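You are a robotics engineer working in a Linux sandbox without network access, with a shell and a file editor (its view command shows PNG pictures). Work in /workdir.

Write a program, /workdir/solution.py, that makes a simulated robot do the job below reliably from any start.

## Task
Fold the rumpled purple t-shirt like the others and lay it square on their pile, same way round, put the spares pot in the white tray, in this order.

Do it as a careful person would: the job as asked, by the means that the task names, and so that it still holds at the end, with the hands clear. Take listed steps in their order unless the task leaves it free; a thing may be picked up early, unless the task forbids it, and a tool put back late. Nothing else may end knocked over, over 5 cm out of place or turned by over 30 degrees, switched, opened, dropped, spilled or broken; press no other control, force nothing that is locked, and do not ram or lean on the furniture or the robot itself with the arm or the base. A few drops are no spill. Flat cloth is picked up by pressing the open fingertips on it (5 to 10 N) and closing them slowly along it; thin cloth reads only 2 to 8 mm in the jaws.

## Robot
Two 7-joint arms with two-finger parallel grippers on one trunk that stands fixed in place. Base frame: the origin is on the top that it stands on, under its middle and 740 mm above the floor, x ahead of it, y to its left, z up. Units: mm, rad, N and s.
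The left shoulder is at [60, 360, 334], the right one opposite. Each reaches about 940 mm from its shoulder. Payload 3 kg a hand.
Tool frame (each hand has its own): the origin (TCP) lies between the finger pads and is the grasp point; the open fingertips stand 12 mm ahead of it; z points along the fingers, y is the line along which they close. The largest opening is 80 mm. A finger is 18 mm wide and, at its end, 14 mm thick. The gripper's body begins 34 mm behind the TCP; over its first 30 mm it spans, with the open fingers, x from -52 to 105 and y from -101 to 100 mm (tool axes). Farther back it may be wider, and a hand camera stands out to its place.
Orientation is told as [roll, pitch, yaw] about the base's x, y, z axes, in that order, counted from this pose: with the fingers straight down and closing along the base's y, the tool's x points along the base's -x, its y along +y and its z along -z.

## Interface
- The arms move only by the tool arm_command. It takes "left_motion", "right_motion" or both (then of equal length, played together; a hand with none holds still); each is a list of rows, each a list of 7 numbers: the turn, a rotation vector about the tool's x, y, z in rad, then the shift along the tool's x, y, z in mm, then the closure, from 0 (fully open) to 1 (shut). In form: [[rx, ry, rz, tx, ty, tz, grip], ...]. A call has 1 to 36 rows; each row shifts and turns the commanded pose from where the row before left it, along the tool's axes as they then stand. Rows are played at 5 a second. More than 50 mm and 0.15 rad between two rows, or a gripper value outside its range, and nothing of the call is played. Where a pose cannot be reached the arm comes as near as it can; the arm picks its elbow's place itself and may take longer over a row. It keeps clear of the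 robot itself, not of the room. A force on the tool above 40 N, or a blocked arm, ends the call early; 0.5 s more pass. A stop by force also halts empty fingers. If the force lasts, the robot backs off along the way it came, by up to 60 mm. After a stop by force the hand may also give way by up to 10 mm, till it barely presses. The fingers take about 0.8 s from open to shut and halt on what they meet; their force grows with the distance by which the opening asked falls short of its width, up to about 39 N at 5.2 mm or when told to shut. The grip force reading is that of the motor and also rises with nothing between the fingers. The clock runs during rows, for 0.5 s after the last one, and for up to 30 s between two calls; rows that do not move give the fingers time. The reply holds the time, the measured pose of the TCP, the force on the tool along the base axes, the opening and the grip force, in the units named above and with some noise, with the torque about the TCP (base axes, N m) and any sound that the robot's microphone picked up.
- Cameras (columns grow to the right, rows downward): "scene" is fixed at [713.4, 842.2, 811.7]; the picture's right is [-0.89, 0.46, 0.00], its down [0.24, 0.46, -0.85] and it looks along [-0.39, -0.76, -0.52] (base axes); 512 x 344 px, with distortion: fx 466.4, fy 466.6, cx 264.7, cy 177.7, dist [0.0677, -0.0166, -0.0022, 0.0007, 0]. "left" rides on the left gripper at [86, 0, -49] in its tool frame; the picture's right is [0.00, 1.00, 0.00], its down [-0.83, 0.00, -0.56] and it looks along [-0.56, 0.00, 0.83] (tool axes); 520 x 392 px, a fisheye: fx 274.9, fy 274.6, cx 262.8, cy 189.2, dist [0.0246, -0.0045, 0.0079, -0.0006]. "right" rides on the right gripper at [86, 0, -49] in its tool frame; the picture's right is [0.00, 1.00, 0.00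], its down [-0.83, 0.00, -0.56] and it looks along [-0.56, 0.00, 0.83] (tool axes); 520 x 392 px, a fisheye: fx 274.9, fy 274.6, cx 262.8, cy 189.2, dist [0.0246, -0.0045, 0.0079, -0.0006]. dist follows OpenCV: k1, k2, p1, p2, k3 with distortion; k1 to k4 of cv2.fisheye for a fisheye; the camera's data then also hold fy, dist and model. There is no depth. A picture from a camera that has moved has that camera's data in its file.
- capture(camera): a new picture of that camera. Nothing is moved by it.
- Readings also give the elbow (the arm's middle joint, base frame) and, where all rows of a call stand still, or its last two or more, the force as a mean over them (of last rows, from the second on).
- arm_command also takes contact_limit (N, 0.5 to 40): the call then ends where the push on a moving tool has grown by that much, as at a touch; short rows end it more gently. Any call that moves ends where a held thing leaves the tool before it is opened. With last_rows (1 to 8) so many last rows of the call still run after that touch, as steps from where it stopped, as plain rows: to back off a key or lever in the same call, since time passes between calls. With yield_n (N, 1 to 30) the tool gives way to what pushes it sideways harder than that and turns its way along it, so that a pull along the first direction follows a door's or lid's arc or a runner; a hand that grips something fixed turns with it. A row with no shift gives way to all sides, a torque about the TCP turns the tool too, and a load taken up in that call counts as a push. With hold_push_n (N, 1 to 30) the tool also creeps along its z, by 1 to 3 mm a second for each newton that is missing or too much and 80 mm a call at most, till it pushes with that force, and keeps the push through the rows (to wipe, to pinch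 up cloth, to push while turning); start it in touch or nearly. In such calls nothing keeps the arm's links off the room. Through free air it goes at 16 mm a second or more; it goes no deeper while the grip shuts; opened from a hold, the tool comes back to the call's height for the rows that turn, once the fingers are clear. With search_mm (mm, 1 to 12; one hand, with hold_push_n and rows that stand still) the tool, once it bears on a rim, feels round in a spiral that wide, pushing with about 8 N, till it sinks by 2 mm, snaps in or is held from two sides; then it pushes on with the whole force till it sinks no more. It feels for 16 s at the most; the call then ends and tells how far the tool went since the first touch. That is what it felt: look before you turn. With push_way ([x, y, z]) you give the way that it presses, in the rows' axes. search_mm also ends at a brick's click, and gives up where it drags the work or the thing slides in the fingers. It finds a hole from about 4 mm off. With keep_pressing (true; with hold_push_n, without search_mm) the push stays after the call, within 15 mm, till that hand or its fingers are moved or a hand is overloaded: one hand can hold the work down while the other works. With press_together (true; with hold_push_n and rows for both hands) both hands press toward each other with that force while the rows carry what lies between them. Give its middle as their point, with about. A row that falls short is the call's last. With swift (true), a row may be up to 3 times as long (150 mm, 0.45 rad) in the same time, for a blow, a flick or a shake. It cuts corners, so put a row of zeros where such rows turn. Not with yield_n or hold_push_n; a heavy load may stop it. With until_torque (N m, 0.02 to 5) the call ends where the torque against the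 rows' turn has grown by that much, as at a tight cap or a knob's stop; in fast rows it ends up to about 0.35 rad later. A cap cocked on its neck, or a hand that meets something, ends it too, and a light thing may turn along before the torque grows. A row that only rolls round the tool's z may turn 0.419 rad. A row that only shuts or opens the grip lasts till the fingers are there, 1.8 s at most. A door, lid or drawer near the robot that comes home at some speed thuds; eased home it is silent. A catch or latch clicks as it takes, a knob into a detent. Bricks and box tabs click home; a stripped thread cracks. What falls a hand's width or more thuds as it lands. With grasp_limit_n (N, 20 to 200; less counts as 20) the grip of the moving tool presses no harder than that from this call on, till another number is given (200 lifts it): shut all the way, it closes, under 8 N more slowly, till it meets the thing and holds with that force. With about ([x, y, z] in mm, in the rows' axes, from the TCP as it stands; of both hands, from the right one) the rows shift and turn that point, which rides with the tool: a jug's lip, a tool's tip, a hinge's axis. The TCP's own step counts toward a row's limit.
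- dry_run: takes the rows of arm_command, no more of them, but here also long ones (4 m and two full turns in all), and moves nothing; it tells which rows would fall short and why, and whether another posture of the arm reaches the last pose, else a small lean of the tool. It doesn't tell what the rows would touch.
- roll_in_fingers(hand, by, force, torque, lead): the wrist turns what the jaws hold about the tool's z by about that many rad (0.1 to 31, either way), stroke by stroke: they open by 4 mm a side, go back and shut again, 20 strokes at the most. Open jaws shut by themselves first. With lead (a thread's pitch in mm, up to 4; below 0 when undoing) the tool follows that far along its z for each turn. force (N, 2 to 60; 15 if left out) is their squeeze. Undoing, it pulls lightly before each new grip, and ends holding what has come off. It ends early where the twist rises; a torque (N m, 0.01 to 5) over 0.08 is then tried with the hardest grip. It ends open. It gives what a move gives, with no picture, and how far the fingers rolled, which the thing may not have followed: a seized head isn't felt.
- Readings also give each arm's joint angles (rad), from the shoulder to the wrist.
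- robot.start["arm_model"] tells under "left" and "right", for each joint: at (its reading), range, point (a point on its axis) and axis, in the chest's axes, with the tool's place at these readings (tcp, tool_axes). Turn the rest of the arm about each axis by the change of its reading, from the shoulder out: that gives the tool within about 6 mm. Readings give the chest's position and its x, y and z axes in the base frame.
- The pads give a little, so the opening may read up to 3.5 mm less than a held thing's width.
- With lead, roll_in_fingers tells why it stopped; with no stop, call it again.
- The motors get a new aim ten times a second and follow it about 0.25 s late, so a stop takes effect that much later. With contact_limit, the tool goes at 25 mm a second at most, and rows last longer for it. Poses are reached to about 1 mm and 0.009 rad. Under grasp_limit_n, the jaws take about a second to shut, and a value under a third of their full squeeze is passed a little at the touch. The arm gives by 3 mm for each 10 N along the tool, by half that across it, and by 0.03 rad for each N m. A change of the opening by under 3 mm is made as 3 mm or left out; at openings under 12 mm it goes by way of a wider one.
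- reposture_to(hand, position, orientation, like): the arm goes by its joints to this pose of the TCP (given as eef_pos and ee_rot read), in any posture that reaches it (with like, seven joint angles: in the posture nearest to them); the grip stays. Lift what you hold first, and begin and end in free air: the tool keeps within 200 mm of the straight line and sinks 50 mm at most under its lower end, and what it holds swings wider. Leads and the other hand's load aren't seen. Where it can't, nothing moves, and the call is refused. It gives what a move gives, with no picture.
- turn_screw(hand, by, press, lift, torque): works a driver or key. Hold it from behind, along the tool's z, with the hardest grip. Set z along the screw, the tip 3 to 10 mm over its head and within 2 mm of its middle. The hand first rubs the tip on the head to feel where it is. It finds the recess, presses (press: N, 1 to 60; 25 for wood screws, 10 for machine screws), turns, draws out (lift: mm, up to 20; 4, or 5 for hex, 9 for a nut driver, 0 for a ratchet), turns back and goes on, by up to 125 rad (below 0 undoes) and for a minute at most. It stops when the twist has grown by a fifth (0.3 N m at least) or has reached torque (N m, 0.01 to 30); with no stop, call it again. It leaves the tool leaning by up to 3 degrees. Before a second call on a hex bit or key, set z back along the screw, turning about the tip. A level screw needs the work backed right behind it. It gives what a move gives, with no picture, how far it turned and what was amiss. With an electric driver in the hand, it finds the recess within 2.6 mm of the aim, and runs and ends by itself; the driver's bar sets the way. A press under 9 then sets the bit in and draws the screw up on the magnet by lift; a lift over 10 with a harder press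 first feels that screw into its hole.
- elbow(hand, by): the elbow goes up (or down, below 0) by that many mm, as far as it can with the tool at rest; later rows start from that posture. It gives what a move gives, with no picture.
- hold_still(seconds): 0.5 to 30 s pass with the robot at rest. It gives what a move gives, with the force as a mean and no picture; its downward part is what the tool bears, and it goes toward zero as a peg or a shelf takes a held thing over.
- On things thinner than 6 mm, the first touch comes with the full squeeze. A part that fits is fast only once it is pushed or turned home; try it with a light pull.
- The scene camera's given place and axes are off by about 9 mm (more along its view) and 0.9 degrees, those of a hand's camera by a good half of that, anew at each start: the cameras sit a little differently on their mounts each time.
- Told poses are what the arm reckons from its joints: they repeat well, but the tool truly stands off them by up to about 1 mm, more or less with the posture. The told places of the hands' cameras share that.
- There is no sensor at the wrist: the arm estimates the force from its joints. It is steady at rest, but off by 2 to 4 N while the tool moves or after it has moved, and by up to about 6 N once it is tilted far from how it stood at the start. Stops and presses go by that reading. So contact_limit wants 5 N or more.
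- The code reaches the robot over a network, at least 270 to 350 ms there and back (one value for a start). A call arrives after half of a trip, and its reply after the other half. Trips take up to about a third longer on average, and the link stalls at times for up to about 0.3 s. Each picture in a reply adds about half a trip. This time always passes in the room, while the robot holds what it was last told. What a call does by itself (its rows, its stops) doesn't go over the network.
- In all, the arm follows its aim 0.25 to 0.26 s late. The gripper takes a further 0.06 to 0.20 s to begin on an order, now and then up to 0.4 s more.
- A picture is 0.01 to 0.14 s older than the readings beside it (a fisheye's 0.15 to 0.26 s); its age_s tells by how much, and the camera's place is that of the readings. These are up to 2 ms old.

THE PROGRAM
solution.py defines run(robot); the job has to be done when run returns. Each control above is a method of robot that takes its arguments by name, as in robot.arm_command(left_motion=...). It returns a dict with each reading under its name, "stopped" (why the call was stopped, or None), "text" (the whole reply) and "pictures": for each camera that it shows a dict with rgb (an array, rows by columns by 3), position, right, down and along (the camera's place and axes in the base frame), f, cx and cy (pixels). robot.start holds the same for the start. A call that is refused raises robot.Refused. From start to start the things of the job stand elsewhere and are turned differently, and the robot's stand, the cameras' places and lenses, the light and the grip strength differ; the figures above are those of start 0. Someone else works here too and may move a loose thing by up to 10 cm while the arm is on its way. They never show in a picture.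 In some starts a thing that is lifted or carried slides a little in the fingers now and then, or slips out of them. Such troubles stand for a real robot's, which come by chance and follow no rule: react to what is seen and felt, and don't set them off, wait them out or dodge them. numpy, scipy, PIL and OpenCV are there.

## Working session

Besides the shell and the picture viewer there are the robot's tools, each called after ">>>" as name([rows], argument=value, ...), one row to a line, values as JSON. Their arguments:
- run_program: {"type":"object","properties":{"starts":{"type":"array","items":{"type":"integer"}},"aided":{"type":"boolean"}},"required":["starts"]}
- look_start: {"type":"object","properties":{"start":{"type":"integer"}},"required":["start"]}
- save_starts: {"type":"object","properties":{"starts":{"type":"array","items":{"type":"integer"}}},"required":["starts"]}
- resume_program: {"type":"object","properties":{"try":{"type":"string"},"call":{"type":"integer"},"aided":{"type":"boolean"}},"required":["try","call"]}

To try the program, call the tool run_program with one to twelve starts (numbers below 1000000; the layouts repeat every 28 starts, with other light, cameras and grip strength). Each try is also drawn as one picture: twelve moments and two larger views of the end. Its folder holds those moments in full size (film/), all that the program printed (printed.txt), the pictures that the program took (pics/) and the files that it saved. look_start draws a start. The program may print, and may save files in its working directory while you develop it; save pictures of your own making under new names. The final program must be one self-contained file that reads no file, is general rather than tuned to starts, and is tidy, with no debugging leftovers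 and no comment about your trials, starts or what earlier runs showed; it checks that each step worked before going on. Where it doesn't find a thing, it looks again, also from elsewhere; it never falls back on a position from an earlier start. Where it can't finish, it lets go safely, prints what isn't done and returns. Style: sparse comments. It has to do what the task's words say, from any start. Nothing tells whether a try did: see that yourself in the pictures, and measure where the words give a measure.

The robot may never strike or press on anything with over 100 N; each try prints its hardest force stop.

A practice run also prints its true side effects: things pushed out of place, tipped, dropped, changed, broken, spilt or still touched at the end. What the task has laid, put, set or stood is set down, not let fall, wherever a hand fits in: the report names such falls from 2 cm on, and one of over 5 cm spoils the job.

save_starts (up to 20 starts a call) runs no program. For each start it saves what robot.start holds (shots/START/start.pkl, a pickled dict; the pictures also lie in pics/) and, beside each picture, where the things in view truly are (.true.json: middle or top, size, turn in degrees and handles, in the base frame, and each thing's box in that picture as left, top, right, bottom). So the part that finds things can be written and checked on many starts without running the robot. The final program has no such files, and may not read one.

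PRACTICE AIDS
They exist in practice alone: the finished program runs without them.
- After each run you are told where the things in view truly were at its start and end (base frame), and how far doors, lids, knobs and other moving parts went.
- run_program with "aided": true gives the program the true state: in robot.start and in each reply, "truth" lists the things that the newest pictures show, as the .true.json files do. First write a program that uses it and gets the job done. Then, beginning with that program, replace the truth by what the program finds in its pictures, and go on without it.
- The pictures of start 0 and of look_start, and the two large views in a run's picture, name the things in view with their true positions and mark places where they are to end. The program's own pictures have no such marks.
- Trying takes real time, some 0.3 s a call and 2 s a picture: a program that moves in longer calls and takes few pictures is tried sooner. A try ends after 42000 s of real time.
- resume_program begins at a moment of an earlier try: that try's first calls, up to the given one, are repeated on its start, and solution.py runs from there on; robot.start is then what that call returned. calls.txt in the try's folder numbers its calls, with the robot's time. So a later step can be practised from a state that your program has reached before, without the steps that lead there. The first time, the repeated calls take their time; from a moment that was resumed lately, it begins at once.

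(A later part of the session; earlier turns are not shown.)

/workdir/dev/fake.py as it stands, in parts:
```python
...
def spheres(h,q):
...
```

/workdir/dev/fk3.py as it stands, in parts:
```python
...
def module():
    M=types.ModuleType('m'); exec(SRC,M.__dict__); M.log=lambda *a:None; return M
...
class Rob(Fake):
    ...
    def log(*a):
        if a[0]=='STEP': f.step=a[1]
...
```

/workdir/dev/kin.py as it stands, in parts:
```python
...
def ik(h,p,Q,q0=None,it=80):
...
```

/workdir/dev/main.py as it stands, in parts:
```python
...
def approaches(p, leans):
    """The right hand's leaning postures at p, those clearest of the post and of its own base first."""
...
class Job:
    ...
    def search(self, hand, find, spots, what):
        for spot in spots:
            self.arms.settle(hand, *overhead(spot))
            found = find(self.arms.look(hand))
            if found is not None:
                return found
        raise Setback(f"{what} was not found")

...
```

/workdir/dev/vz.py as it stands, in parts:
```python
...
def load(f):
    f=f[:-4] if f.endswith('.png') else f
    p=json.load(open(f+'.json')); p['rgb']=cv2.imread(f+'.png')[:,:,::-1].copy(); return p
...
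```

```bash
cd /workdir/dev; sed -n '660,980p' main.py; cat fake.py; cat fk3.py
```

```text
        spots = [[near[0] + x, near[1] + y, z] for x, y, z in ((50, 0, 400), (80, -40, 470), (20, 40, 470))]
        self.pile, self.heart = self.search("left", find, spots, "the pile")

    def hang(self):
        """Lifts the shirt by a sleeve, so that the opposite corner of the hem hangs lowest."""
        arms = self.arms
        arms.settle("right", self.at(89, -705, 280), tool(90, 20, 30), 0.0)
        spots = [self.at(-101, -260, 430), self.at(-81, -420, 380), self.at(-141, -160, 430)]
        corner, inward = self.search("left", lambda pic: find_cuff(find_shirt(pic, self.side)), spots, "a sleeve")[0]
        Q = pointing(-UP, np.array([*inward, 0]) * (1 if inward[1] > 0 else -1))
        arms.go({"left": ([*(corner + 14 * inward), 170], Q)})
        outline = find_shirt(arms.look("left"), self.side)
        cuff = find_cuff(outline)
        log("cuff", corner, inward, cuff and cuff[0][0], outline is not None and farthest(outline, -inward))  #D
        if cuff and norm(cuff[0][0] - corner) < 30:
            corner, inward = cuff[0]
        elif outline is None or norm(farthest(outline, -inward) - corner) > 15:
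            raise Missed("the sleeve is not where it was")
        spot = corner + 14 * inward
        arms.go({"left": ([*spot, 90],)})
        arms.pinch({"left": spot}, inward)
        top = np.array([self.edge - 81, max(self.end - 340, -100), 660])
        arms.go({"left": ([*spot, 150],)}, {"left": (top, tool(-90, 0, -30))})

    def take_hem(self):
        arms, top, lines = self.arms, self.arms.place("left"), []
        for azimuth, lean, away, z in ((55, 60, 180, 190), (0, 70, 130, 204), (27, 65, 170, 196)):
            place = [*(top[:2] + away * heading(azimuth - 90)), z]
            arms.go({"right": (place, turn(UP, azimuth) @ tool(90, 0, lean), 0.0)})
            lines.append(lowest_ray(arms.look("right")))
            corner, doubt = min(map(crossing, combinations(lines, 2)), key=lambda c: c[1], default=(top, np.inf))
            log("lowest", corner, doubt)  #D
            if doubt < 4:
                break
        if doubt > 8 or norm((corner - top)[:2]) > 110:
            raise Missed("the shirt's lowest corner was not found")
        if not 440 < top[2] - corner[2] < 560:
            raise Setback("the shirt does not hang by its diagonal")
        grip = corner + 16 * UP
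        arms.go({"right": (grip - [0, 70, 0], tool(90, 0, 90))}, {"right": (grip,), "rows": 3},
                {"right": (None, None, SHUT)})
        if not arms.holds("right"):
            arms.go({"right": (None, None, 0.0)}, {"right": (grip + [40, -150, 30], tool(90, 0, 70))})
            raise Missed("the hem was missed")

    def lay_diagonal(self):
        """Lays the shirt down between the hands, which leaves the other sleeve on the far side."""
        arms = self.arms
        half = norm(arms.place("left") - arms.place("right")) / 2 - 4
        start = (arms.place("left") + arms.place("right")) / 2
        slant = half * np.array([0, *heading(15)])
        ways = []
        for t in np.linspace(0, 1, 5)[1:]:
            middle = start + t * (self.at(-41, -445, 330) + slant - start)
            line = half * np.array([0, *heading(90 - 75 * t)])
            ways.append({"left": (middle + line, tool(-90, 30 * t, -30 * (1 - t))),
                         "right": (middle - line, tool(90, 30 * t, 90 * (1 - t)))})
        arms.go(*ways)
        arms.go({hand: (arms.place(hand) - 60 * UP,) for hand in HANDS},
                {hand: within_reach(hand, arms.place(hand) - [150, 0, 190], yaw, 30)
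                 for hand, yaw in zip(HANDS, (-90, 90))},
                {"left": within_reach("left", self.at(-241, -220, 130), -90, 30),
                 "right": within_reach("right", self.at(-251, -445, 80), 90, 25)}, step=40)
        arms.go({"left": (None, None, AJAR)}, {"left": (arms.place("left") + [60, 0, 100],)})

    def take_sleeve(self):
        arms = self.arms
        for spot in (self.at(-101, -255, 420), self.at(-60, -230, 330)):
            arms.go({"left": overhead(spot)})
            cuff = find_cuff(find_shirt(arms.look("left"), self.side))
            if cuff:
                break
        else:
            raise Setback("the second sleeve does not show")
        corner, inward = cuff[1]
        log("sleeve", corner, inward)  #D
        arms.go({"left": ([*(corner + 17 * inward), 100], tool(-90))})
        arms.pinch({"left": corner + 17 * inward}, inward)

    def spread(self):
        """Hangs the shirt by one side, draws it over the edge on to the table and folds that side in."""
        arms = self.arms

        def both(xl, zl, xr, zr, pitch_l=30, pitch_r=20, yl=-83):
            return {"left": within_reach("left", self.at(xl, yl, zl), -90, pitch_l),
                    "right": within_reach("right", self.at(xr, -405, zr), 90, pitch_r)}
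        arms.go({"left": ([*arms.place("left")[:2], 120],)},
                both(-21, 560, -21, 453), both(80, 530, 90, 423), both(89, 227, 104, 120))
        arms.go(both(-221, 227, -168, 120), both(-225, 135, -207, 34, 30, 20), step=35)
        arms.go(both(-174, 125, -201, 33, 25, 25, -90), both(-108, 82, -190, 31, 25, 25, -101),
                both(-62, 27, -179, 23, 15, 25, -108), step=25)
        arms.release({hand: heading(-10) for hand in HANDS})
        arms.go({"left": (arms.place("left") + 80 * UP,), "right": (self.at(-110, -440, 130),)})
        arms.settle("right", self.at(-1, -620, 220), tool(90, 10))

    def measure_shirt(self):
        """The spread shirt's frame, the far corner of its hem, and where the far fold is to run at hem and chest."""
        outline = self.shirt_outline(-223, 4)
        hem = farthest(outline, heading(-50))
        along = 85.0
        for _ in range(3):
            neck = Frame(farthest(outline, heading(along - 12)), heading(along)).at(-4, -52)
            along = bearing(neck - hem) - bearing((SHIRT_LENGTH, SHIRT_HALF_WIDTH))
        shirt = Frame(neck, heading(along))
        u, v = shirt.of(outline)
        log("shirt neck", neck, "hem", hem, "diag", norm(neck - hem), "axis", bearing(shirt.U), "near v", [round(v[np.abs(u - k) < 10].min()) for k in range(-390, 0, 60) if (np.abs(u - k) < 10).any()])  #D
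        if abs(norm(neck - hem) - np.hypot(SHIRT_LENGTH, SHIRT_HALF_WIDTH)) > 35 or abs(v.min() + 92) > 35:
            raise Setback("the shirt did not spread out flat")
        hem_fold, fold = (min(v[np.abs(u + k) < 25].min() + STRIP_WIDTH, 83) for k in (370, 80))
        return shirt, hem, hem_fold - TAPER, max(fold, 73)

    def take_tip(self, tip):
        """Grips the cuff that hangs over the table's edge near a guessed corner, and returns where."""
        arms, way = self.arms, unit([-0.7, -0.7, 0])
        steep, side, level = map(pointing, ([-0.5, -0.7, -0.4], [-0.35, -0.9, -0.25], [-0.5, -0.85, -0.1]))
        for bite in (12, 18, 24):
            lines = []
            for offset, Q in (([121, 60, 125], steep), ([90, 10, 5], side), ([52, 28, 12], level)):
                arms.go({"left": (tip + offset, Q)})
                lines.append(tip_ray(arms.look("left"), tip))
            seen, doubt = crossing(lines)
            log("tip", tip, seen, float(doubt), [(o + d * (tip[0] - o[0]) / d[0]).round().tolist() for o, d in lines])  #D
            if doubt > 6 or abs(seen[0] - tip[0]) > 25:
                eye, sight = lines[1]
                seen = eye + sight * (tip[0] - eye[0]) / sight[0]
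            grip = seen + [0, -14, bite]
            arms.go({"left": (grip - 70 * way, level)}, {"left": (grip + 3 * way, pointing(way)), "rows": 4},
                    {"left": (None, None, SHUT)})
            if arms.holds("left"):
                return grip
            arms.go({"left": (None, None, 0.0)}, {"left": (grip - 70 * way, level)}, {"left": (tip + [125, 30, 5],)})
        raise Setback("the hanging sleeve was missed")

    def fold_far_side(self):
        """Takes the sleeve that hangs over the table's edge and the hem's corner, and folds them in."""
        arms = self.arms
        shirt, hem, hem_fold, fold = self.measure_shirt()
        flat = shirt.at(*SLEEVE_TIP)
        tip = np.array([self.edge + 9, flat[1], self.edge + 3 - flat[0]])
        corner = hem + 11 * shirt.U - 5 * shirt.V
        corner[0] = min(corner[0], self.edge - 2)
        arms.go({"left": ([tip[0] + 121, tip[1] + 85, 200], tool(40, 20), 0.0),
                 "right": ([*corner, 90], tool(90), 0.62)})
        grip = self.take_tip(tip)
        try:
            arms.pinch({"right": corner}, unit(shirt.U - shirt.V))
        except Missed:
            raise Setback("the hem's corner was missed") from None
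        corner = arms.place("right")[:2]
        goal = shirt.at(-399, 2 * hem_fold + 35 - shirt.of(corner)[1])

        def arc(angle, aside, higher=0):
            down, out = (-grip[2] - 12) * heading(angle)
            return np.array([self.edge + 3 + out, grip[1] + aside, higher - down])
        u, v = shirt.of(np.array([self.edge + 4 - grip[2], grip[1]]))
        v, last = 2 * fold + 25 - v, [-0.31, -0.85, -0.42]
        log("far fold", float(hem_fold), float(fold), "release", float(u), float(v))  #D

        def hem_at(share, z, pitch=0):
            return within_reach("right", np.array([*(corner + share * (goal - corner)), z]), 90, pitch, 60)
        arms.go({"left": (arc(10, 0),), "right": hem_at(0, 21)},
                {"left": (arc(40, 0), pointing([-0.6, -0.8, 0], spin=25))},
                {"left": (arc(85, 0), pointing([-0.5, -0.85, -0.1], spin=65))},
                {"left": (arc(130, 3), pointing([-0.3, -0.9, -0.3], spin=110)), "right": hem_at(0.05, 27)},
                {"left": (arc(170, 14, 10), pointing(last, spin=155)), "right": hem_at(0.23, 38)},
                {"left": (shirt.at(u, 98, 124), pointing(last, spin=180)), "right": hem_at(0.47, 46)},
                {"left": (shirt.at(u, 49 + v / 2, 114), pointing(last, spin=198)), "right": hem_at(0.73, 41, -8)},
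                {"left": (shirt.at(u, v, 82), pointing(last, spin=215)), "right": hem_at(1, 26, -15)},
                step=35)
        arms.go({"left": (None, None, 0.5)}, {"left": (arms.place("left") - 50 * unit(last),)})
        arms.release({"right": -shirt.V})
        arms.go({"left": (self.at(-31, -88, 220), pointing(last, spin=170), AJAR),
                 "right": (self.at(-41, -500, 140), tool(70, 10))})
        arms.settle("right", self.at(-21, -660, 220), tool(20, 10))

    def fold_in_half(self):
        """Takes the hem with both hands and lays it on the shoulders."""
        arms = self.arms
        outline = self.shirt_outline(-223, 8)
        strip = Frame((0, 0), heading(90))
        for _ in range(3):
            u, v = strip.of(outline)
            bands = [(u > u.min() + 30) & (u < u.min() + 90), (u > u.max() - 120) & (u < u.max() - 60)]
            low, high = (strip.at(u[band].mean(), (v[band].min() + v[band].max()) / 2) for band in bands)
            strip = Frame(low, high - low)
        u, v = strip.of(outline)
        hem, top = u[np.abs(v) < 10].min(), u.max()
        log("strip", strip.origin, bearing(strip.U), "hem", hem, u.min(), "top", top, "sides", [(round(v[np.abs(u - k) < 10].min()), round(v[np.abs(u - k) < 10].max())) for k in np.arange(hem + 20, top - 20, 60)])  #D
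        if abs(top - hem - SHIRT_LENGTH) > 45 or not 130 < np.ptp(v) < 235:
            raise Setback("the shirt's sides are not folded in")
        self.axis, self.collar = strip.U, strip.at(top, 0)
        far, near = sorted(HANDS, key=lambda hand: norm(SHOULDER[hand][:2] - strip.at(top / 2, 0)))
        sides = v[(u > hem + 12) & (u < hem + 40)]
        across = {near: sides.min() + np.interp(np.ptp(sides), (146, 154), (12, 20)), far: sides.max() - 15}
        across[near] += np.clip(SHOULDER[far][0] + 210 - strip.at(hem, across[near])[0], 0, 18)
        across[far] += np.clip(across[near] + 130 - across[far], 0, 7)
        start = {hand: max(u[np.abs(v - across[hand]) < 6].min() + 15, hem + 7) for hand in HANDS}
        log("hem grips", across, start)  #D

        def both(share, z, closure=None, outward=0):
            goal = 2 * (top - FOLDED_LENGTH) - 8
            posture = {near: leaning(-strip.V, np.interp(share, (0.05, 0.7), (-12, 2))), far: leaning(strip.V, 30)}
            return {hand: (strip.at(u + share * (goal - 2 * u), across[hand] + outward, z), posture[hand], closure)
                    for hand, u in start.items()}
        above = both(0.25, 100)
        arms.settle(near, *above[near], swing=0.5)
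        arms.settle(far, above[far][0] + [140, -70, 60], above[far][1])
        arms.go(both(0.15, 60, 0.45), both(0, 45), step=27)
        try:
            arms.pinch({hand: strip.at(start[hand], across[hand]) for hand in HANDS}, strip.U, 15.5)
            arms.go(both(0.05, 50), both(0.25, 100), both(0.52, 128), both(0.83, 95), both(1, 48), step=27)
            arms.go({hand: (None, None, 0.45) for hand in HANDS}, both(1, 90, outward=15))
        finally:
            if not any(arms.holds(hand) for hand in HANDS):
                arms.go({far: (arms.place(far) + [130, 0, 50],), near: (self.at(-140, -220, 110),)},
                        {hand: (self.at(60 if hand == far else -110, y, 140),) for hand, y in zip(HANDS, (-110, -410))})

    def measure_packet(self):
        """The folded shirt's frame, from the middle of its fold, and its outline in that frame."""
        outline = self.shirt_outline(-160, 12, 15)
        packet = Frame(outline.mean(0), self.axis)
        u, v = packet.of(outline)
        sides = v[u < u.min() + 50]
        middle = (sides.min() + sides.max()) / 2
        packet = Frame(packet.at(u[np.abs(v - middle) < 60].min(), middle), self.axis)
        u, v = packet.of(outline)
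        log("packet", packet.origin, "length", packet.of(self.collar)[0] + SLIP, "extent", u.min(), u.max(), "sides", [(round(v[np.abs(u - k) < 10].min()), round(v[np.abs(u - k) < 10].max())) for k in np.arange(20, u.max() - 10, 35)])  #D
        return packet, u, v

    def lay_on_pile(self):
        """Lifts the packet by its fold, lets it hang straight and lays it down the other way up, collar first."""
        arms = self.arms
        arms.settle("right", self.at(50, -400, 170), leaning(Frame((0, 0), self.axis).V, 35), 0.3)
        self.measure_pile(self.heart)
        packet, u, v = self.measure_packet()
        length, spread = packet.of(self.collar)[0] + SLIP, max(np.ptp(v[u < 50]) / 2 - np.mean(INSET), 58)
        if abs(length - FOLDED_LENGTH) > 35 or not 170 < np.ptp(u) < 260 or not 140 < np.ptp(v) < 235:
            raise Setback("the shirt did not fold in half")
        aside = (INSET[0] - INSET[1]) / 2
        bite = {hand: u[np.abs(v - aside - k * spread) < 10].min() + 6 for hand, k in zip(HANDS, (-1, 1))}
        middle, lead = (bite["left"] + bite["right"]) / 2, bite["left"] - bite["right"]
        pile, level = self.pile, PILE_TOP + length
        reach = norm(packet.origin - SHOULDER["left"][:2])
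        left_lean, right_lean = (np.interp(reach, (420, 540), leans) for leans in ((-10, 9), (36, 31)))
< truncated lines 245-253 >
...art, P @ leaning(f.V, lean), closure)}
        over = pair(packet.at(middle, 0, 80), packet.U, -8, lead, 90, right_lean, AJAR)
        arms.settle("left", over["left"][0] + [40, 0, 60], over["left"][1])
        arms.go(over)
        try:
            arms.pinch({hand: over[hand][0][:2] for hand in HANDS}, packet.U, 16.5, 22)
        except Missed:
            arms.go({"right": (self.at(50, -400, 170),)})
            raise
        rise, hanging = 0.0, Frame(pile.at(122, 255), heading(5))
        arms.go(pair(packet.at(middle + 30, 0, 50), packet.U, 0, lead, 90),
                pair(packet.at(55, 0, 150) + [40, 0, 0], heading(75)),
                pair(pile.at(135, 265, level + 6), heading(55), 10, rise))
        arms.go(pair(hanging.at(0, 0, level + 35), hanging.U, 10, rise), {"rows": 4})
        corner = find_corner(arms.look("left"), hanging, level + 35 - 190)
        short = 0 if corner is None else spread + np.mean(INSET) + 5 - corner
        rise += np.clip(0.5 * (short - np.clip(short, -3, 3)), -10, 10)
        log("hang lead", lead, "rise", rise, "corner", corner, "short", short, "spread", spread)  #D

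        def laying(share, height, pitch, slope, lean, closure=None):
            centre = pile.at((share - 0.5) * length, 0, PILE_TOP + height * length)
            return pair(centre, pile.U, pitch, rise, slope, lean, closure)
        arms.go(pair(pile.at(52, 85, level + 35), pile.U, 35, rise), laying(0.38, 1.11, 50, 0, 38),
                laying(0.11, 1.02, 60, 0, 38))
        arms.go(laying(0.11, 0.87, 60, 0, 38), laying(0.25, 0.74, 55, 10, 38), laying(0.53, 0.49, 48, 30, 38),
                laying(0.76, 0.28, 42, 50, 40), laying(0.885, 0.13, 38, 80, 40))
        arms.go({hand: (None, None, 0.55) for hand in HANDS}, laying(1.06, 0.3, 35, 80, 45),
                {"right": (pile.at(152, 285, 220),), "left": (pile.at(162, -35, 220), tool(-70, 35))})

    def check_pile(self):
        self.arms.settle("right", *overhead(self.at(-111, -640, 420)))

        def find(pic):
            pile = find_pile(pic, PILE_TOP + 18)
            return pile and (*pile, find_print(pic, PILE_TOP + 18).mean(0))
        spots = [self.pile.at(u, v, z) for u, v, z in ((65, 0, 410), (100, 40, 470))]
        pile, length, width, heart = self.search("left", find, spots, "the finished pile")
        log("final", pile.origin, pile.U, float(length), float(width), "from", self.pile.origin, "heart", float(pile.of(heart)[1]))  #D
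        size = np.array([length - FOLDED_LENGTH, width - FOLDED_WIDTH])
        if norm(pile.origin - self.pile.origin) > 20 or pile.U @ self.pile.U < 0.98 or np.abs(size).max() > 25:
            raise Setback("it does not lie square on the pile")
        if abs(pile.of(heart)[1]) > 25:
            raise Setback("its collar is not in the middle")

    def fold_shirt(self):
        """A missed grasp is repeated; after any other setback on the table, the folding starts afresh once."""
        def perform(*steps):
            for step in steps:
                log("STEP", step.__name__)  #D
                for _ in range(2):
                    with suppress(Missed):
                        step()
                        break
                    log("MISSED")  #D
                else:
                    step()
        folding = (self.hang, self.take_hem, self.lay_diagonal, self.take_sleeve, self.spread, self.fold_far_side,
                   self.fold_in_half)
        try:
            perform(*folding)
        except Setback as setback:
            print(f"Starting the shirt afresh, because {setback}.")
            self.let_go()
            perform(*folding)
        perform(self.lay_on_pile, self.check_pile)

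    def look_for(self, find, what):
        spots = [(-111, -640, 420), (-171, -520, 480), (-171, -780, 480), (-91, -760, 380)]
        return self.search("right", find, [self.at(*spot) for spot in spots], what)
"""Kinematic stand-in for the robot: replays a program's motions and prints clearances."""
import pickle,json,sys,numpy as np
import kin
from kin import fk,ik,Rot,euler,orient
BS={h:np.sign(fk(h,np.array([0,0,0,2,0,1.3,0]))[3][5][1])*(-1 if h=='left' else 1) for h in('left','right')}
SS={'left':0,'right':0}
def spheres(h,q):
    p,R,pts,ax=fk(h,q); S,U,E,W,J=pts[1],pts[2],pts[3],pts[5],pts[6]
    a5=ax[4]*np.sign(ax[4]@(W-E)); F=W-384*a5
    o={'U':(U,62),'Um':((S+U)/2,62),'E':(E,68),'F':(F,60),'Fm':((F+W)/2,55),'W':(W,62),'W2':(W-90*a5,65),'J':(J,52),'J2':(J-R[:,2]*50,48),'fl':(p-R[:,2]*130,46)}
    a6=ax[5]*BS[h]; o['B']=(W+85*a6,47); o['B1']=(W+45*a6,52); o['B2']=(W-110*a5+88*a6,34); o['B3']=(W-220*a5+45*a6,48); o['W2']=(W-20*a5,52); o['W']=(W,52); del o['Fm']
    o['S1']=(S+60*ax[1],62); o['S2']=(S-60*ax[1],62); o['S3']=(S-[0,0,70]+35*ax[1]*SS[h],62); o['S4']=(S-[0,0,150],62)
    o['E1']=(E+55*ax[3],62); o['E2']=(E-55*ax[3],62); o['F2']=(F+110*a5,58); o['J3']=(J+R[:,2]*45,45); o['J4']=(J-R[:,2]*20,45)
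    for k,y in enumerate((-75,-35,0,35,75)): o['h%d'%k]=(p+R@[0,y,-60],27)
    o['box']=(p+R@[-36,0,-55],18); o['cam']=(p+R@[88,0,-50],18)
    return o
class Fake:
    class Refused(Exception): pass
    def __init__(s,n,typeB=None):
        s.start=pickle.load(open(f'/workdir/shots/{n}/start.pkl','rb'))
        s.start['truth']=json.load(open(f'/workdir/shots/{n}/pics/000_scene.true.json'))['things']
        s.B=s.start['truth'][0]['centre'][1]<-60
        s.q={h:np.array(s.start[h+'_joint angles']) for h in ('left','right')}
        s.cmd={h:(np.array(s.start[h+'_eef_pos']),orient(*s.start[h+'_ee_rot'])) for h in s.q}
        s.g={h:0 for h in s.q}; s.t=0; s.n=0
    def margins(s):
        m={}; sp={h:spheres(h,s.q[h]) for h in s.q}; py=185 if s.B else 485
        def put(k,v):
            m[k]=min(m.get(k,1e9),v)
        for h,o in sp.items():
            by=360 if h=='left' else -360
            for k,(c,r) in o.items():
                put(h[0]+':back',c[0]-r+200); put(h[0]+':side',c[1]-r+(845 if s.B else 545))
                put(h[0]+':table:'+k,np.hypot(max(0,c[0]-471),max(0,c[2],-30-c[2]))-r)
                put(h[0]+':pile:'+k,np.linalg.norm(np.maximum(0,[abs(c[0]-273)-118,abs(c[1]-py)-98,c[2]-42]))-r)
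                put(h[0]+':post:'+k,np.hypot(c[0],c[1])-r-(62 if c[2]<160 else 25))
                if k not in('U','Um','E','F','Fm','W2','E1','E2','F2','B3','S1','S2','S3','S4'): put(h[0]+':own:'+k,np.linalg.norm([c[0]-60,c[1]-by,max(0,c[2]-400)])-r-75)
                if h=='left':
                    for k2,(c2,r2) in sp['right'].items(): put('arms:'+k+'-'+k2,np.linalg.norm(c-c2)-r-r2)
            rg=np.array(kin.M[h]['range'])
            for j in range(7): put(h[0]+':j%d'%(j+1),min(s.q[h][j]-rg[j,0],rg[j,1]-s.q[h][j])*200)
        return m
    def reply(s):
        r={'clock':round(s.t,1),'stopped':None,'text':'','pictures':{}}
        for h in s.q:
            p,R,pts,_=fk(h,s.q[h]); r.update({h+'_eef_pos':p.round(1).tolist(),h+'_ee_rot':euler(R).tolist(),h+'_force':[0,0,0],h+'_width':max(3,80*(1-s.g[h])),h+'_joint angles':s.q[h].tolist(),h+'_elbow':pts[3].tolist()})
        return r
    def arm_command(s,left_motion=None,right_motion=None,**kw):
        mo={h:m for h,m in(('left',left_motion),('right',right_motion)) if m}; n=len(list(mo.values())[0]); worst={}; s.n+=1
        for i in range(n):
            for h,m in mo.items():
                p,R=s.cmd[h]; r=np.array(m[i]); s.cmd[h]=p+R@r[3:6],R@Rot.from_rotvec(r[:3]).as_matrix(); s.g[h]=r[6]
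                lim=3 if kw.get('swift') else 1
                assert np.linalg.norm(r[3:6])<=50*lim and np.linalg.norm(r[:3])<=.15*lim,(h,i,r)
                s.q[h],e,er=ik(h,*s.cmd[h],s.q[h],15); worst[h[0]+':reach']=min(worst.get(h[0]+':reach',99),99 if e<3 and er<.02 else -max(e,er*100))
            for k,v in s.margins().items(): worst[k]=min(worst.get(k,1e9),v)
        s.t+=n*.2+.8
        grp={}
        for k,v in worst.items():
            kk=':'.join(k.split(':')[:(1 if k.startswith('arms') else 2)])
            if v<(8 if 'table' in k or 'pile' in k else 45 if 'arms' in k else 25) and v<grp.get(kk,(0,1e9))[1]: grp[kk]=(k,v)
        print(s.n,'t=%.0f'%s.t,' '.join('%s %s'%(h[0],s.cmd[h][0].round().astype(int).tolist()) for h in mo),' '.join('%s=%.0f'%x for x in grp.values()))
        return s.reply()
    def hold_still(s,seconds): s.t+=seconds; return s.reply()
    def capture(s,camera):
        s.n+=1; s.t+=.4; t=dict(s.start['truth'][0]); t.update(s.script.pop(0) if s.script else {})
        return {'pictures':{camera:s.start['pictures'][camera]},'truth':[t]}
    script=[]
"""Kinematic replay with stubbed perception; prints the worst clearances for each step."""
import sys,os,types,warnings,inspect,glob,re,collections; warnings.simplefilter('ignore')
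from fake import *
import cv2
os.chdir('/tmp')
SRC=open('/workdir/dev/main.py').read().replace('packet.of(self.collar)[0] + SLIP,','np.random.uniform(220,238),')
def module():
    M=types.ModuleType('m'); exec(SRC,M.__dict__); M.log=lambda *a:None; return M
def outlines():
    if os.path.exists('/workdir/dev/outl.pkl'): return pickle.load(open('/workdir/dev/outl.pkl','rb'))
    M=module(); O=collections.defaultdict(list)
    for r in sorted(glob.glob('/workdir/runs/0[2-9]?_*/log.txt')):
        t=open(r).read()
        if 'STEP fold_far_side' not in t or not t.count('look left') or r<"/workdir/runs/040" or "survey edge" not in t: continue
        m=np.array(eval(re.search(r"mount (.*)",t)[1])['left']); e,end=map(float,re.search(r"survey edge (\S+) .* end (\S+)",t).groups())
        F=sorted(glob.glob(r[:-7]+'pics/*_left.png'))[1:]; step=None; k=0
        for l in t.split('\n'):
            if l.startswith('STEP'): step=l[5:]
            if 'look left' in l:
                p=pic(F[k][14:]); k+=1
                if step in('take_sleeve','fold_far_side','fold_in_half','lay_on_pile') and p['position'][2]>400 and p['position'][1]<end-50:
                    O[step].append(M.find_shirt(M.remounted(p,m),end+(-15 if step=="lay_on_pile" else 15),8)-[e,end])
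    if not O['lay_on_pile']: O['lay_on_pile'].append(M.find_shirt(pic('018_start3/pics/054_left'),385,12)-[471,388])
    pickle.dump(dict(O),open('/workdir/dev/outl.pkl','wb')); return O
class Rob(Fake):
    def note(s):
        for k,v in s.margins().items():
            kk=(s.step,':'.join(k.split(':')[:(1 if k.startswith('arms') else 2)]))
            if v<s.worst.get(kk,(1e9,))[0]: s.worst[kk]=(v,k,s.n)
    def arm_command(s,left_motion=None,right_motion=None,**kw):
        mo={h:m for h,m in(('left',left_motion),('right',right_motion)) if m}; s.n+=1
        for i in range(len(list(mo.values())[0])):
            for h,m in mo.items():
                p,R=s.cmd[h]; r=np.array(m[i]); s.cmd[h]=p+R@r[3:6],R@Rot.from_rotvec(r[:3]).as_matrix(); s.g[h]=r[6]
                assert np.linalg.norm(r[3:6])<=50 and np.linalg.norm(r[:3])<=.15,(h,i,r)
                s.q[h]=ik(h,p+R@r[3:6]/2,R@Rot.from_rotvec(r[:3]/2).as_matrix(),s.q[h],3)[0]
                s.q[h],e,er=ik(h,*s.cmd[h],s.q[h],15)
                if e>3 or er>.02:
                    kk=(s.step,h[0]+':reach'); s.worst[kk]=min(s.worst.get(kk,(0,)),(-max(e,er*100),h[0]+':reach',s.n))
            s.note()
        s.say(mo); return s.reply()
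    def say(s,hs,w=''):
        if V and re.search(V,s.step): print(s.n,s.step,w,' '.join('%s %s q%s'%(h[0],s.cmd[h][0].round().astype(int).tolist(),s.q[h].round(1).tolist()) for h in hs).replace(', ',','))
    def reposture_to(s,hand,position,orientation,like):
        p,Q=np.array(position),orient(*orientation); rg=np.array(kin.M[hand]['range']); like=np.clip(like,rg[:,0]+.05,rg[:,1]-.05)
        q=ik(hand,p,Q,like,200)[0]
        for _ in range(12):
            n=null(hand,q); q,e,er=ik(hand,p,Q,q+n*np.clip(n@(like-q),-.2,.2),50)
        q=ik(hand,p,Q,q+null(hand,q)*np.random.uniform(-.12,.12),50)[0]
        q0=s.q[hand]; s.n+=1
        if e>3: s.worst[(s.step,hand[0]+':reach')]=(-e,'settle',s.n)
        for t in np.linspace(0,1,12): s.q[hand]=q0+(q-q0)*t; s.note()
        s.cmd[hand]=p,Q; s.say([hand],'settle'); return s.reply()
    def elbow(s,hand,by):
        z=lambda q:fk(hand,q)[2][3][2]*np.sign(by); z0=z(s.q[hand]); s.n+=1
        for _ in range(80):
            n=null(hand,s.q[hand]); c=[ik(hand,*s.cmd[hand],s.q[hand]+k*n,20) for k in(-.06,.06)]
            q=max([x[0] for x in c if x[1]<2] or [s.q[hand]],key=z)
            if z(q)<z(s.q[hand])+.05 or z(q)-z0>abs(by): break
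            s.q[hand]=q; s.note()
        s.say([hand],'elbow'); return s.reply()
def null(h,q):
    a,R,pts,ax=fk(h,q); return np.linalg.svd(np.vstack([np.cross(ax,a-pts).T/300,ax.T]))[2][-1]
def one(n,seed):
    M=module(); f=Rob(n); f.worst={}; f.step='survey'; rng=np.random.default_rng(seed*100+n); O=outlines(); T=f.start['truth'][0]
    py=185 if f.B else 485; job=M.Job(f); pile=M.Frame((278,py-1),(1,0)); edge=rng.uniform(467,474); jit=rng.uniform(-8,8,2)
    def log(*a):
        if a[0]=='STEP': f.step=a[1]
    M.log=log; M.Arms.look=lambda s,h:{'position':np.zeros(3)}; M.remounted=lambda p,m:p; M.calibrate=lambda p:np.zeros(6)
    M.find_heart=lambda p:np.array([293.,py-2]); M.find_pile=lambda p,t=0:(pile,220,183); M.find_print=lambda p,z:np.array([[293.,py-2]]); M.find_edge=lambda p:np.array([[edge,0,0]]); M.find_tray=lambda p,n=None:None
    M.find_pot=lambda p:np.array([200.,py-97-rng.choice([480,600])])
    def shirt(p,y,z=4):
        if f.step in O:
            o=O[f.step][(seed+n)%len(O[f.step])]+[job.edge,job.end]+jit
            if f.step=='fold_in_half': o[:,0]=o[:,0].min()+(o[:,0]-o[:,0].min())*float(os.environ.get('SQ',0.9))
            return o
    M.find_shirt=shirt; cuff=M.find_cuff; c=np.array(T['own_corners'][3][:2]); i=M.heading(M.bearing(np.array(T['centre'][:2])-c)-4)
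    M.find_cuff=lambda o:[(c-9*i,i)]*2 if f.step=='hang' else cuff(o)
    M.lowest_ray=lambda p:None; low=[rng.uniform(-15,40),rng.uniform(-25,40),-508]; M.crossing=lambda l:(job.arms.place('left')+low,1) if len(l)==2 else (l[0][0]+[2,-8,rng.uniform(-8,8)],1); M.tip_ray=lambda p,t:(t,np.ones(3))
    M.find_corner=lambda *a:rng.uniform(80,100); M.X=eval(os.environ.get('X','M.X')) if hasattr(M,'X') else 0
    try: job.survey(); job.fold_shirt()
    except M.Setback as e: print(n,'SETBACK',f.step,e)
    return f.B,f.worst
V=os.environ.get('V')
if __name__=='__main__':
    from multiprocessing import Pool
    outlines(); ns=list(map(int,sys.argv[1:])) or range(28); W={}
    for n,(B,w) in zip(ns,Pool(1 if V else 2).starmap(one,[(n,int(os.environ.get('SEED',0))) for n in ns])):
        for (st,k),(v,name,c) in w.items():
            if v<W.get((B,st,k),(1e9,))[0]: W[B,st,k]=(v,name,c,n)
    for B in (False,True):
        for st in dict.fromkeys(k[1] for k in W):
            t=' '.join('%s=%.0f(s%d c%d)'%(x[1],x[0],x[3],x[2]) for (b,s_,k),x in W.items() if b==B and s_==st and x[0]<(5 if 'table' in k or 'pile' in k or ':j' in k else 60 if 'arms' in k else 35 if 'side' in k else 20))
            if t: print('AB'[B],st,t)
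```

```bash
cd /workdir/dev; python3 -c "
import json
for t in json.load(open('/workdir/shots/3/pics/000_scene.true.json'))['things']: print({k:v for k,v in t.items() if k not in ('own_corners','corners')})
"; ls /workdir/shots | wc -l; tail -32 /workdir/runs/069_start115/log.txt | cut -c1-260
```

```text
{'name': 'purple t-shirt', 'centre': [279.0, 13.0, 22.0], 'top_z': 65.0, 'lies_open': 0.22, 'neck': [222.0, 0.0, 2.0], 'box': [162, 197, 270, 295]}
{'name': 'spares pot', 'centre': [64.0, -194.0, 17.0], 'size': [37.0, 37.0, 33.0], 'yaw': -101.0, 'tilt': 0, 'foot_top_z': [0.0, 33.0], 'box': [210, 122, 226, 142]}
{'name': 'order tray', 'top': [256.0, -355.0, 4.0], 'size': [124.0, 94.0], 'yaw': 148.0}
{'name': 'white tray', 'centre': [256.0, -355.0, 11.0], 'size': [130.0, 100.0, 22.0], 'yaw': 148.0, 'tilt': 0, 'foot_top_z': [0.0, 22.0], 'box': [70, 125, 138, 173]}
28
  r settle t=245.1 [403.2, -267.3, 331.2] q [0.2, -0.2, 0.0, 2.3, 0.1, 1.7, 0.2] dev 0.01 None
   look right []
  r settle t=247.7 [304.3, -356.2, 241.4] q [0.0, -0.4, -0.0, 2.7, 0.0, 1.4, 0.0] dev 0.0 None
   look right []
   tray 0.73 [250.0, -356.0]
STEP pot [66.62, -196.24] [250.0, -356.0] 240.18 38.31
  r settle t=253.0 [78.6, -129.3, 126.8] q [1.4, -0.1, 0.0, 2.8, 0.0, 1.1, 0.0] dev 0.03 None
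  r n=1 t=254.5 [78.9, -129.2, 126.9] off [0.52, 0.34, 0.22] w 79.5 F [-0.7, 0.9, 1.2] q [1.4, -0.1, 0.0, 2.8, 0.0, 1.1, 0.0]
   look right []
pot [66.62, -196.24] [65.14, -198.12] 80.0 38.0
  r n=2 t=256.5 [71.3, -164.5, 68.6] off [0.28, 0.27, 0.26] w 79.5 F [-1.6, 2.4, -0.2] q [1.4, 0.0, 0.1, 2.9, 0.1, 0.9, 0.0]
   look right []
pot close [65.57, -195.91]
  r n=4 t=260.1 [66.4, -195.5, 25.4] off [0.83, 0.41, 0.4] w 79.5 F [-1.3, 0.9, 0.5] q [1.4, 0.2, 0.1, 3.0, 0.1, 0.7, 0.0]
  r n=3 t=263.7 [66.1, -195.9, 25.1] off [0.53, 0.01, 0.1] w 37.0 F [-1.4, 0.8, 0.8] q [1.4, 0.2, 0.1, 3.0, 0.1, 0.6, 0.0]
  r n=19 t=268.5 [249.7, -355.5, 60.8] off [-0.3, 0.5, -0.2] w 37.0 F [0.1, 0.8, -1.3] q [0.7, 0.1, -0.7, 2.9, 0.1, 0.8, -0.1]
   look right []
   tray 0.59 [252.0, -358.0]
  r n=6 t=271.9 [249.6, -355.7, 29.0] off [-0.4, 0.3, 2.0] w 37.0 F [0.7, 0.0, -0.2] q [0.7, 0.3, -0.6, 2.9, 0.3, 0.7, -0.2]
   TEXT stopped in row 6 (right hand): the force on the tool changed by as much as was asked; the commanded pose now lies on the row's line, as far along as the tool got ["stopped in row 6 (right hand): the force on the tool changed by as much as was asked; th
placed at [249.6, -355.7, 29.0]
  r n=3 t=273.6 [249.5, -355.7, 28.9] off [-0.1, 0.0, -0.1] w 48.1 F [0.5, 0.1, -0.6] q [0.7, 0.3, -0.6, 2.9, 0.3, 0.7, -0.2]
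  r n=6 t=276.1 [305.8, -356.6, 189.8] off [0.39, -0.6, -2.12] w 48.1 F [-0.2, -0.1, -0.5] q [0.7, -0.3, -0.7, 2.7, -0.2, 1.3, 0.2]
   TEXT stopped in row 6 (right hand): the arm was blocked (forearm on something outside); the commanded pose is now the measured one ['the right forearm leant on something, up to 15 N', 'stops so far: 1', 'stopped in row 6 (right hand): the arm was blocked (f
SETBACK a move ended early (stopped in row 6 (right hand): the arm was blocked (forearm on something outside); the commanded pose is now the measured one)
  r n=5 t=278.7 [307.2, -356.3, 194.6] off [-64.64, 0.04, -113.17] w 79.9 F [-0.1, 0.1, -0.1] q [0.6, -0.3, -0.6, 2.7, -0.1, 1.3, 0.1]
   TEXT stopped in row 3 (right hand): the arm was blocked (forearm on something outside); the commanded pose is now the measured one ['the right forearm leant on something, up to 34 N', 'stops so far: 2', 'stopped in row 3 (right hand): the arm was blocked (f
RESULT FAILED stowing the pot a move ended early (stopped in row 3 (right hand): the arm was blocked (forearm on something outside); the commanded pose is now the measured one)
  l n=3 t=280.2 [401.5, 485.2, 351.7] off [0.15, -0.65, -0.31] w 48.1 F [-2.6, 1.0, -0.1] q [-0.3, -0.2, -0.0, 2.2, -0.1, 1.7, -0.2]
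  l settle t=281.6 [424.2, 412.5, 360.7] q [-0.1, -0.2, 0.0, 2.2, -0.1, 1.8, -0.1] dev 0.0 None
  r n=3 t=283.1 [322.2, -356.0, 224.4] off [-0.11, 0.16, -0.12] w 55.1 F [0.1, 1.3, -0.7] q [0.6, -0.3, -0.6, 2.7, -0.1, 1.4, 0.1]
  r settle t=285.4 [424.8, -267.2, 361.2] q [0.2, -0.2, -0.0, 2.1, 0.1, 1.7, 0.2] dev 0.01 None
```

```bash
cd /workdir/dev; cat > pr.py <<'EOF'
"""Clearances of candidate retreats after the pot was set down, from logged postures."""
import glob,re,sys,numpy as np,warnings; warnings.simplefilter('ignore')
from fake import *
import fk3
M=fk3.module()
def side(q,B): 
    o=spheres('right',q); return min(c[1]-r+(845 if B else 545) for c,r in o.values()), min(c[0]-r+200 for c,r in o.values())
rows=[]
for f in sorted(glob.glob('/workdir/runs/0[56]?_start*/log.txt')):
    t=open(f).read().split('\n'); n=int(re.search(r'start(\d+)',f)[1]); B=n%28 in(4,7,14,19,22,24)
    for i,l in enumerate(t):
        if l.startswith('placed at') and i+2<len(t):
            p=np.array(eval(l[10:])); m=re.search(r'q (\[.*\])',t[i+1]); m2=re.search(r'q (\[.*\])',t[i+2])
            if m and m2: rows.append((f.split('/')[3],B,p,np.array(eval(m[1])),np.array(eval(m2[1]))))
print(len(rows))
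UP=M.UP
C={'old':lambda p,Q:p-90*Q[:,2]+60*UP,'x80':lambda p,Q:p-90*Q[:,2]+[80,0,60],'low':lambda p,Q:p-90*Q[:,2]+20*UP,'low60':lambda p,Q:p-90*Q[:,2]+[60,0,25]}
res=[]
for name,B,p,q0,q1 in rows:
    Q=M.approaches(p+[0,0,32],(38,))[0]; q0=ik('right',p,Q,q0,100)[0]; out=[]
    for k,fn in C.items():
        q=q0.copy(); w=1e9; wb=1e9
        a=p-15*Q[:,2]+25*UP; b=fn(p,Q)
        for s,e in ((p,a),(a,b)):
            for t in np.linspace(0,1,8)[1:]:
                q=ik('right',s+t*(e-s),Q,q,10)[0]; x=side(q,B); w=min(w,x[0]); wb=min(wb,x[1])
        out.append((round(w),round(wb)))
    res.append((out[0][0],name,B,p.round().tolist(),q0.round(1).tolist(),round(side(q1,B)[0]),out))
for r in sorted(res)[:22]: print(*r[1:])
EOF
python3 pr.py
```

```text
67
069_start115 False [250.0, -356.0, 29.0] [0.7, 0.3, -0.6, 2.9, 0.3, 0.7, -0.2] 7 [(23, 147), (76, 157), (57, 157), (78, 157)]
055_start59 False [250.0, -354.0, 29.0] [0.7, 0.3, -0.6, 2.9, 0.3, 0.7, -0.2] 7 [(24, 148), (77, 157), (58, 157), (78, 157)]
056_start62 False [340.0, -312.0, 30.0] [0.1, 0.3, 0.0, 2.6, 0.1, 0.9, 0.0] 63 [(63, 191), (63, 191), (63, 191), (63, 191)]
058_start90 False [342.0, -312.0, 29.0] [0.1, 0.3, 0.0, 2.6, 0.1, 0.9, 0.0] 63 [(63, 191), (63, 191), (63, 191), (63, 191)]
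069_start118 False [342.0, -316.0, 29.0] [0.1, 0.3, 0.0, 2.6, 0.1, 0.9, 0.0] 63 [(63, 191), (63, 191), (63, 191), (63, 191)]
055_start62 False [340.0, -312.0, 29.0] [0.2, 0.3, -0.0, 2.6, 0.1, 0.9, 0.0] 64 [(64, 188), (64, 188), (64, 188), (64, 188)]
056_start72 False [400.0, -280.0, 29.0] [0.2, 0.4, -0.0, 2.4, 0.1, 1.0, 0.1] 64 [(64, 186), (64, 186), (64, 186), (64, 186)]
057_start62 False [340.0, -312.0, 29.0] [0.2, 0.3, -0.0, 2.6, 0.1, 0.9, 0.0] 63 [(64, 188), (64, 188), (64, 188), (64, 188)]
057_start72 False [400.0, -279.0, 28.0] [0.2, 0.4, -0.0, 2.4, 0.2, 1.0, 0.1] 64 [(64, 185), (64, 185), (64, 185), (64, 185)]
068_start100 False [402.0, -278.0, 29.0] [0.2, 0.4, -0.0, 2.4, 0.1, 1.0, 0.1] 64 [(64, 186), (64, 186), (64, 186), (64, 186)]
055_start77 False [320.0, -140.0, 30.0] [0.3, 0.4, 0.2, 2.5, 0.3, 0.9, 0.3] 66 [(65, 180), (65, 180), (65, 180), (65, 180)]
057_start83 False [212.0, -150.0, 28.0] [0.3, 0.3, 0.4, 2.8, 0.5, 0.7, 0.2] 66 [(65, 167), (64, 180), (65, 180), (64, 180)]
058_start92 False [314.0, -294.0, 29.0] [0.3, 0.3, -0.1, 2.7, 0.2, 0.8, 0.0] 64 [(65, 183), (65, 183), (65, 183), (65, 183)]
058_start93 False [238.0, -288.0, 30.0] [0.7, 0.2, -0.3, 2.9, 0.1, 0.7, -0.1] 43 [(65, 156), (76, 159), (77, 159), (76, 159)]
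068_start104 False [182.0, -150.0, 29.0] [0.3, 0.3, 0.5, 2.8, 0.6, 0.6, 0.2] 66 [(65, 144), (64, 181), (65, 181), (64, 181)]
068_start105 False [325.0, -142.0, 30.0] [0.3, 0.4, 0.2, 2.5, 0.3, 0.9, 0.3] 66 [(65, 180), (65, 180), (65, 180), (65, 180)]
069_start111 False [215.0, -152.0, 28.0] [0.3, 0.3, 0.4, 2.8, 0.5, 0.7, 0.2] 64 [(65, 168), (64, 180), (65, 180), (64, 180)]
055_start61 False [344.0, -260.0, 28.0] [0.3, 0.4, -0.0, 2.6, 0.2, 0.9, 0.1] 66 [(66, 179), (65, 179), (66, 179), (66, 179)]
057_start76 False [178.0, -154.0, 29.0] [0.4, 0.3, 0.4, 2.8, 0.5, 0.7, 0.2] 66 [(66, 154), (65, 175), (66, 175), (66, 175)]
058_start95 False [278.0, -296.0, 29.0] [0.5, 0.3, -0.3, 2.8, 0.3, 0.8, -0.1] 55 [(69, 167), (71, 167), (71, 167), (71, 167)]
055_start67 False [278.0, -294.0, 29.0] [0.5, 0.3, -0.3, 2.8, 0.3, 0.8, -0.1] 55 [(70, 167), (71, 167), (71, 167), (71, 167)]
056_start73 False [306.0, -220.0, 29.0] [0.5, 0.3, -0.1, 2.6, 0.4, 0.9, 0.1] 70 [(70, 169), (69, 169), (70, 169), (69, 169)]
```

```bash
cd /workdir/dev; for f in ../runs/06[89]_*/log.txt; do echo "$(echo $f | cut -d/ -f3) $(grep -h '^shirt neck' $f | tail -1 | sed 's/.*near v//') $(grep -h '^far fold' $f | tail -1 | cut -d' ' -f3,4) $(grep -h '^final' $f | tail -1 | sed 's/.*\] \([0-9.]* [0-9.]*\) from.*heart/\1/') $(grep -h '^strip' $f | tail -1| sed 's/.*sides//' | tr -d ' ')"; done; cat rep.sh
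```

```text
068_start100  [-77, -89, -87, -82, -78, -89, -90] 65.89 71.62 final [277.58, 493.0] [1.0, -0.03] 224.06 190.05 from [280.99, 487.24] [(-69,70),(-78,78),(-78,81),(-72,84),(-65,85),(-90,87),(-68,92)]
068_start101  [-84, -93, -92, -85, -82, -95, -99] 60.69 63.5  [(-68,73),(-76,76),(-73,79),(-66,84),(-59,86),(-93,91),(-63,96)]
068_start102  [-97, -95, -89, -82, -80, -88, -88] 56.0 73.25 final [274.38, 492.75] [1.0, 0.08] 227.54 198.13 from [279.64, 484.42] [(-79,75),(-79,80),(-76,82),(-71,84),(-68,85),(-86,88),(-69,91)]
068_start103  [-70, -80, -80, -77, -73, -84, -90] 70.0 74.77 final [280.0, 188.0] [1.0, 0.0] 226.0 180.0 from [282.4, 184.5] [(-69,74),(-77,77),(-77,77),(-75,79),(-67,83),(-85,85),(-80,88)]
068_start104  [-81, -86, -86, -82, -73, -83, -82] 67.43 78.85 final [278.5, 483.5] [1.0, 0.0] 227.0 187.0 from [281.37, 482.81] [(-81,81),(-84,84),(-84,84),(-81,83),(-73,82),(-82,82),(-81,83)]
068_start105  [-85, -87, -85, -82, -76, -90, -93] 65.49 69.69 final [280.5, 486.5] [1.0, 0.0] 225.0 179.0 from [281.65, 484.31] [(-76,75),(-77,78),(-73,80),(-68,84),(-60,87),(-90,89),(-71,90)]
068_start106  [-75, -79, -78, -76, -71, -84, -86] 70.0 75.25 final [279.56, 181.89] [1.0, -0.02] 223.33 184.4 from [282.0, 182.96] [(-75,76),(-78,79),(-77,77),(-75,80),(-70,81),(-84,83),(-81,84)]
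068_start107  [-87, -89, -87, -83, -79, -89, -92] 63.78 71.66 final [273.5, 491.0] [1.0, 0.0] 225.0 186.0 from [279.45, 484.04] [(-76,70),(-76,77),(-73,78),(-70,83),(-63,84),(-89,88),(-68,88)]
068_start96  [-86, -86, -86, -83, -79, -92, -95] 67.03 67.32 final [274.36, 485.62] [1.0, 0.06] 228.35 179.73 from [279.97, 483.53] [(-76,70),(-74,75),(-73,76),(-71,78),(-65,83),(-82,87),(-70,94)]
068_start97  [-94, -94, -91, -88, -77, -89, -92] 59.2 69.83 final [277.66, 488.5] [1.0, -0.01] 222.25 182.28 from [280.59, 484.63] [(-82,83),(-79,80),(-75,80),(-72,80),(-66,78),(-86,85)]
068_start98  [-101, -100, -93, -88, -81, -87, -88] 51.6 74.49 final [276.79, 186.18] [1.0, 0.03] 226.81 183.5 from [280.59, 184.53] [(-75,78),(-79,78),(-78,79),(-77,81),(-73,82),(-88,85),(-72,89)]
068_start99  [-90, -94, -89, -83, -83, -94, -94] 59.06 67.16 final [280.19, 489.82] [1.0, -0.01] 225.31 191.03 from [280.2, 485.63] [(-73,73),(-77,77),(-75,80),(-73,81),(-67,84),(-88,88),(-73,93)]
069_start108  [-93, -96, -91, -85, -78, -82, -80] 56.06 82.79 222.43 190.02 -4.35 [(-77,76),(-79,81),(-78,85),(-76,85),(-76,84),(-83,83),(-82,82)]
069_start109  [-70, -84, -81, -78, -79, -92, -94] 71.0 73.0 222.0 191.0 0.84 [(-79,80),(-80,80),(-74,83),(-69,83),(-68,85),(-88,88),(-76,88)]
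069_start110  [-83, -90, -87, -81, -75, -80, -80] 63.97 83.0 222.33 184.43 -8.05 [(-67,73),(-80,79),(-82,81),(-81,84),(-77,83),(-82,84),(-83,84)]
069_start111  [-90, -94, -92, -86, -84, -88, -89] 59.74 76.0 222.0 199.0 0.89 [(-79,77),(-85,86),(-86,87),(-82,89),(-78,87),(-85,87),(-87,86)]
069_start112  [-75, -83, -85, -84, -80, -87, -91] 71.0 77.18 227.0 190.0 -6.05 [(-70,81),(-81,80),(-84,82),(-84,83),(-77,83),(-84,84),(-87,86)]
069_start113  [-80, -85, -84, -78, -74, -83, -86] 67.6 80.89 229.41 190.93 -3.41 [(-78,78),(-83,84),(-82,85),(-79,84),(-74,82),(-83,82),(-84,83)]
069_start114  [-84, -90, -91, -88, -86, -89, -81] 64.66 76.16 221.17 191.46 -5.73 [(-75,77),(-82,81),(-83,82),(-82,82),(-80,81),(-82,82),(-75,82)]
069_start115  [-78, -84, -85, -83, -83, -87, -91] 70.43 74.15 226.56 185.2 1.1 [(-77,78),(-83,84),(-81,83),(-79,83),(-74,84),(-87,84),(-76,87)]
069_start116  [-67, -78, -76, -71, -67, -72, -73] 71.0 83.0 217.26 168.08 -8.66 [(-67,74),(-77,76),(-78,74),(-74,75),(-74,76),(-78,77),(-78,79)]
069_start117  [-86, -92, -89, -82, -80, -86, -89] 62.21 77.35 219.71 189.73 -4.01 [(-78,80),(-83,83),(-81,86),(-77,86),(-75,85),(-84,84),(-80,81)]
069_start118  [-85, -89, -88, -85, -79, -84, -87] 64.72 79.96 226.03 195.02 -13.99 [(-74,75),(-81,80),(-80,82),(-80,84),(-76,82),(-82,82),(-82,81)]
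069_start119  [-87, -94, -90, -84, -79, -87, -85] 60.91 77.91 222.0 182.0 -2.63 [(-73,75),(-82,83),(-80,86),(-77,87),(-74,87),(-84,84),(-82,81)]
#!/bin/bash
# rep.sh run : one line a try
cd /workdir/runs; python3 - "$@" <<'Q'
import glob,re,sys
for d in sorted([x for a in sys.argv[1:] for x in glob.glob(a+'_start*')],key=lambda d:int(d.split('start')[1])):
    t=open(d+'/log.txt').read(); g=lambda p:(re.findall(p,t) or ['-'])[-1]; r=lambda x:x if x=='-' or x=='None' else '%.0f'%float(x)
    sp=re.search(r"\nstrip.* hem (\S+) \S+ top (\S+) sides (.*)",t); w=sp and [b-a for a,b in eval(sp[3])]
    s=t[t.index('\npacket'):] if '\npacket' in t else ''; L=re.findall(r"  ([lr]) n=\d+ t=\S+ \[.*?\] off \[.*?\] w (\S+)",s); L=[x[1] for x in L if float(x[1])<20][2:4]
    ev=[e[:60] for e in re.findall(r"(EMPTY.*|MISSED|SETBACK.*|RESULT FAILED.*|would meet the other arm; short by \S+|the force on the tool passed|blocked.*|leant on.*)",t)]
    print(d.split('start')[1],'edge',g(r"survey edge (\S+)"),'nv',g(r"near v (.*)").replace(' ',''),'fold',r(g(r"far fold \S+ (\S+)")),'len',sp and round(float(sp[2])-float(sp[1])),str(w).replace(' ',''),'grip',*L,'rise',r(g(r"rise (\S+)")),'size',r(g(r"final \[.*?\] \[.*?\] (\S+)")),r(g(r"final \[.*?\] \[.*?\] \S+ (\S+)")),'heart',r(g(r"final.* heart (\S+)")),*ev)
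Q
```

```bash
cd /workdir/dev; python3 - <<'EOF'
s=open('fp.py').read()
s=s.replace("T={t['name']:t for t in f.start['truth']}","T={t['name']:t for g in glob.glob(f'/workdir/shots/{n}/pics/*.true.json') for t in json.load(open(g))['things']}\n    if 'white tray' not in T or 'spares pot' not in T: print(n,'no truth'); return f.B,{}")
open('fp.py','w').write(s)
EOF
python3 fp.py 2>&1 | tail; FAIL=take python3 fp.py 2>&1 | tail
```

```text
7 no truth
20 no truth
A look_for r:back=52(s9 c19) r:side=42(s9 c7)
A take_pot r:side=42(s9 c8) r:post:h4=-18(s2 c10)
A carry_pot r:post:h4=-25(s2 c13)
7 no truth
20 no truth
A look_for r:back=52(s9 c18) r:side=41(s23 c7)
A take_pot r:back=52(s9 c19) r:side=41(s23 c8) r:post:h4=-18(s2 c10)
A leave_pot r:back=51(s0 c14) r:post:h4=3(s2 c14) r:j4=4(s12 c14)
A carry_pot r:post:h4=-25(s2 c24)
```

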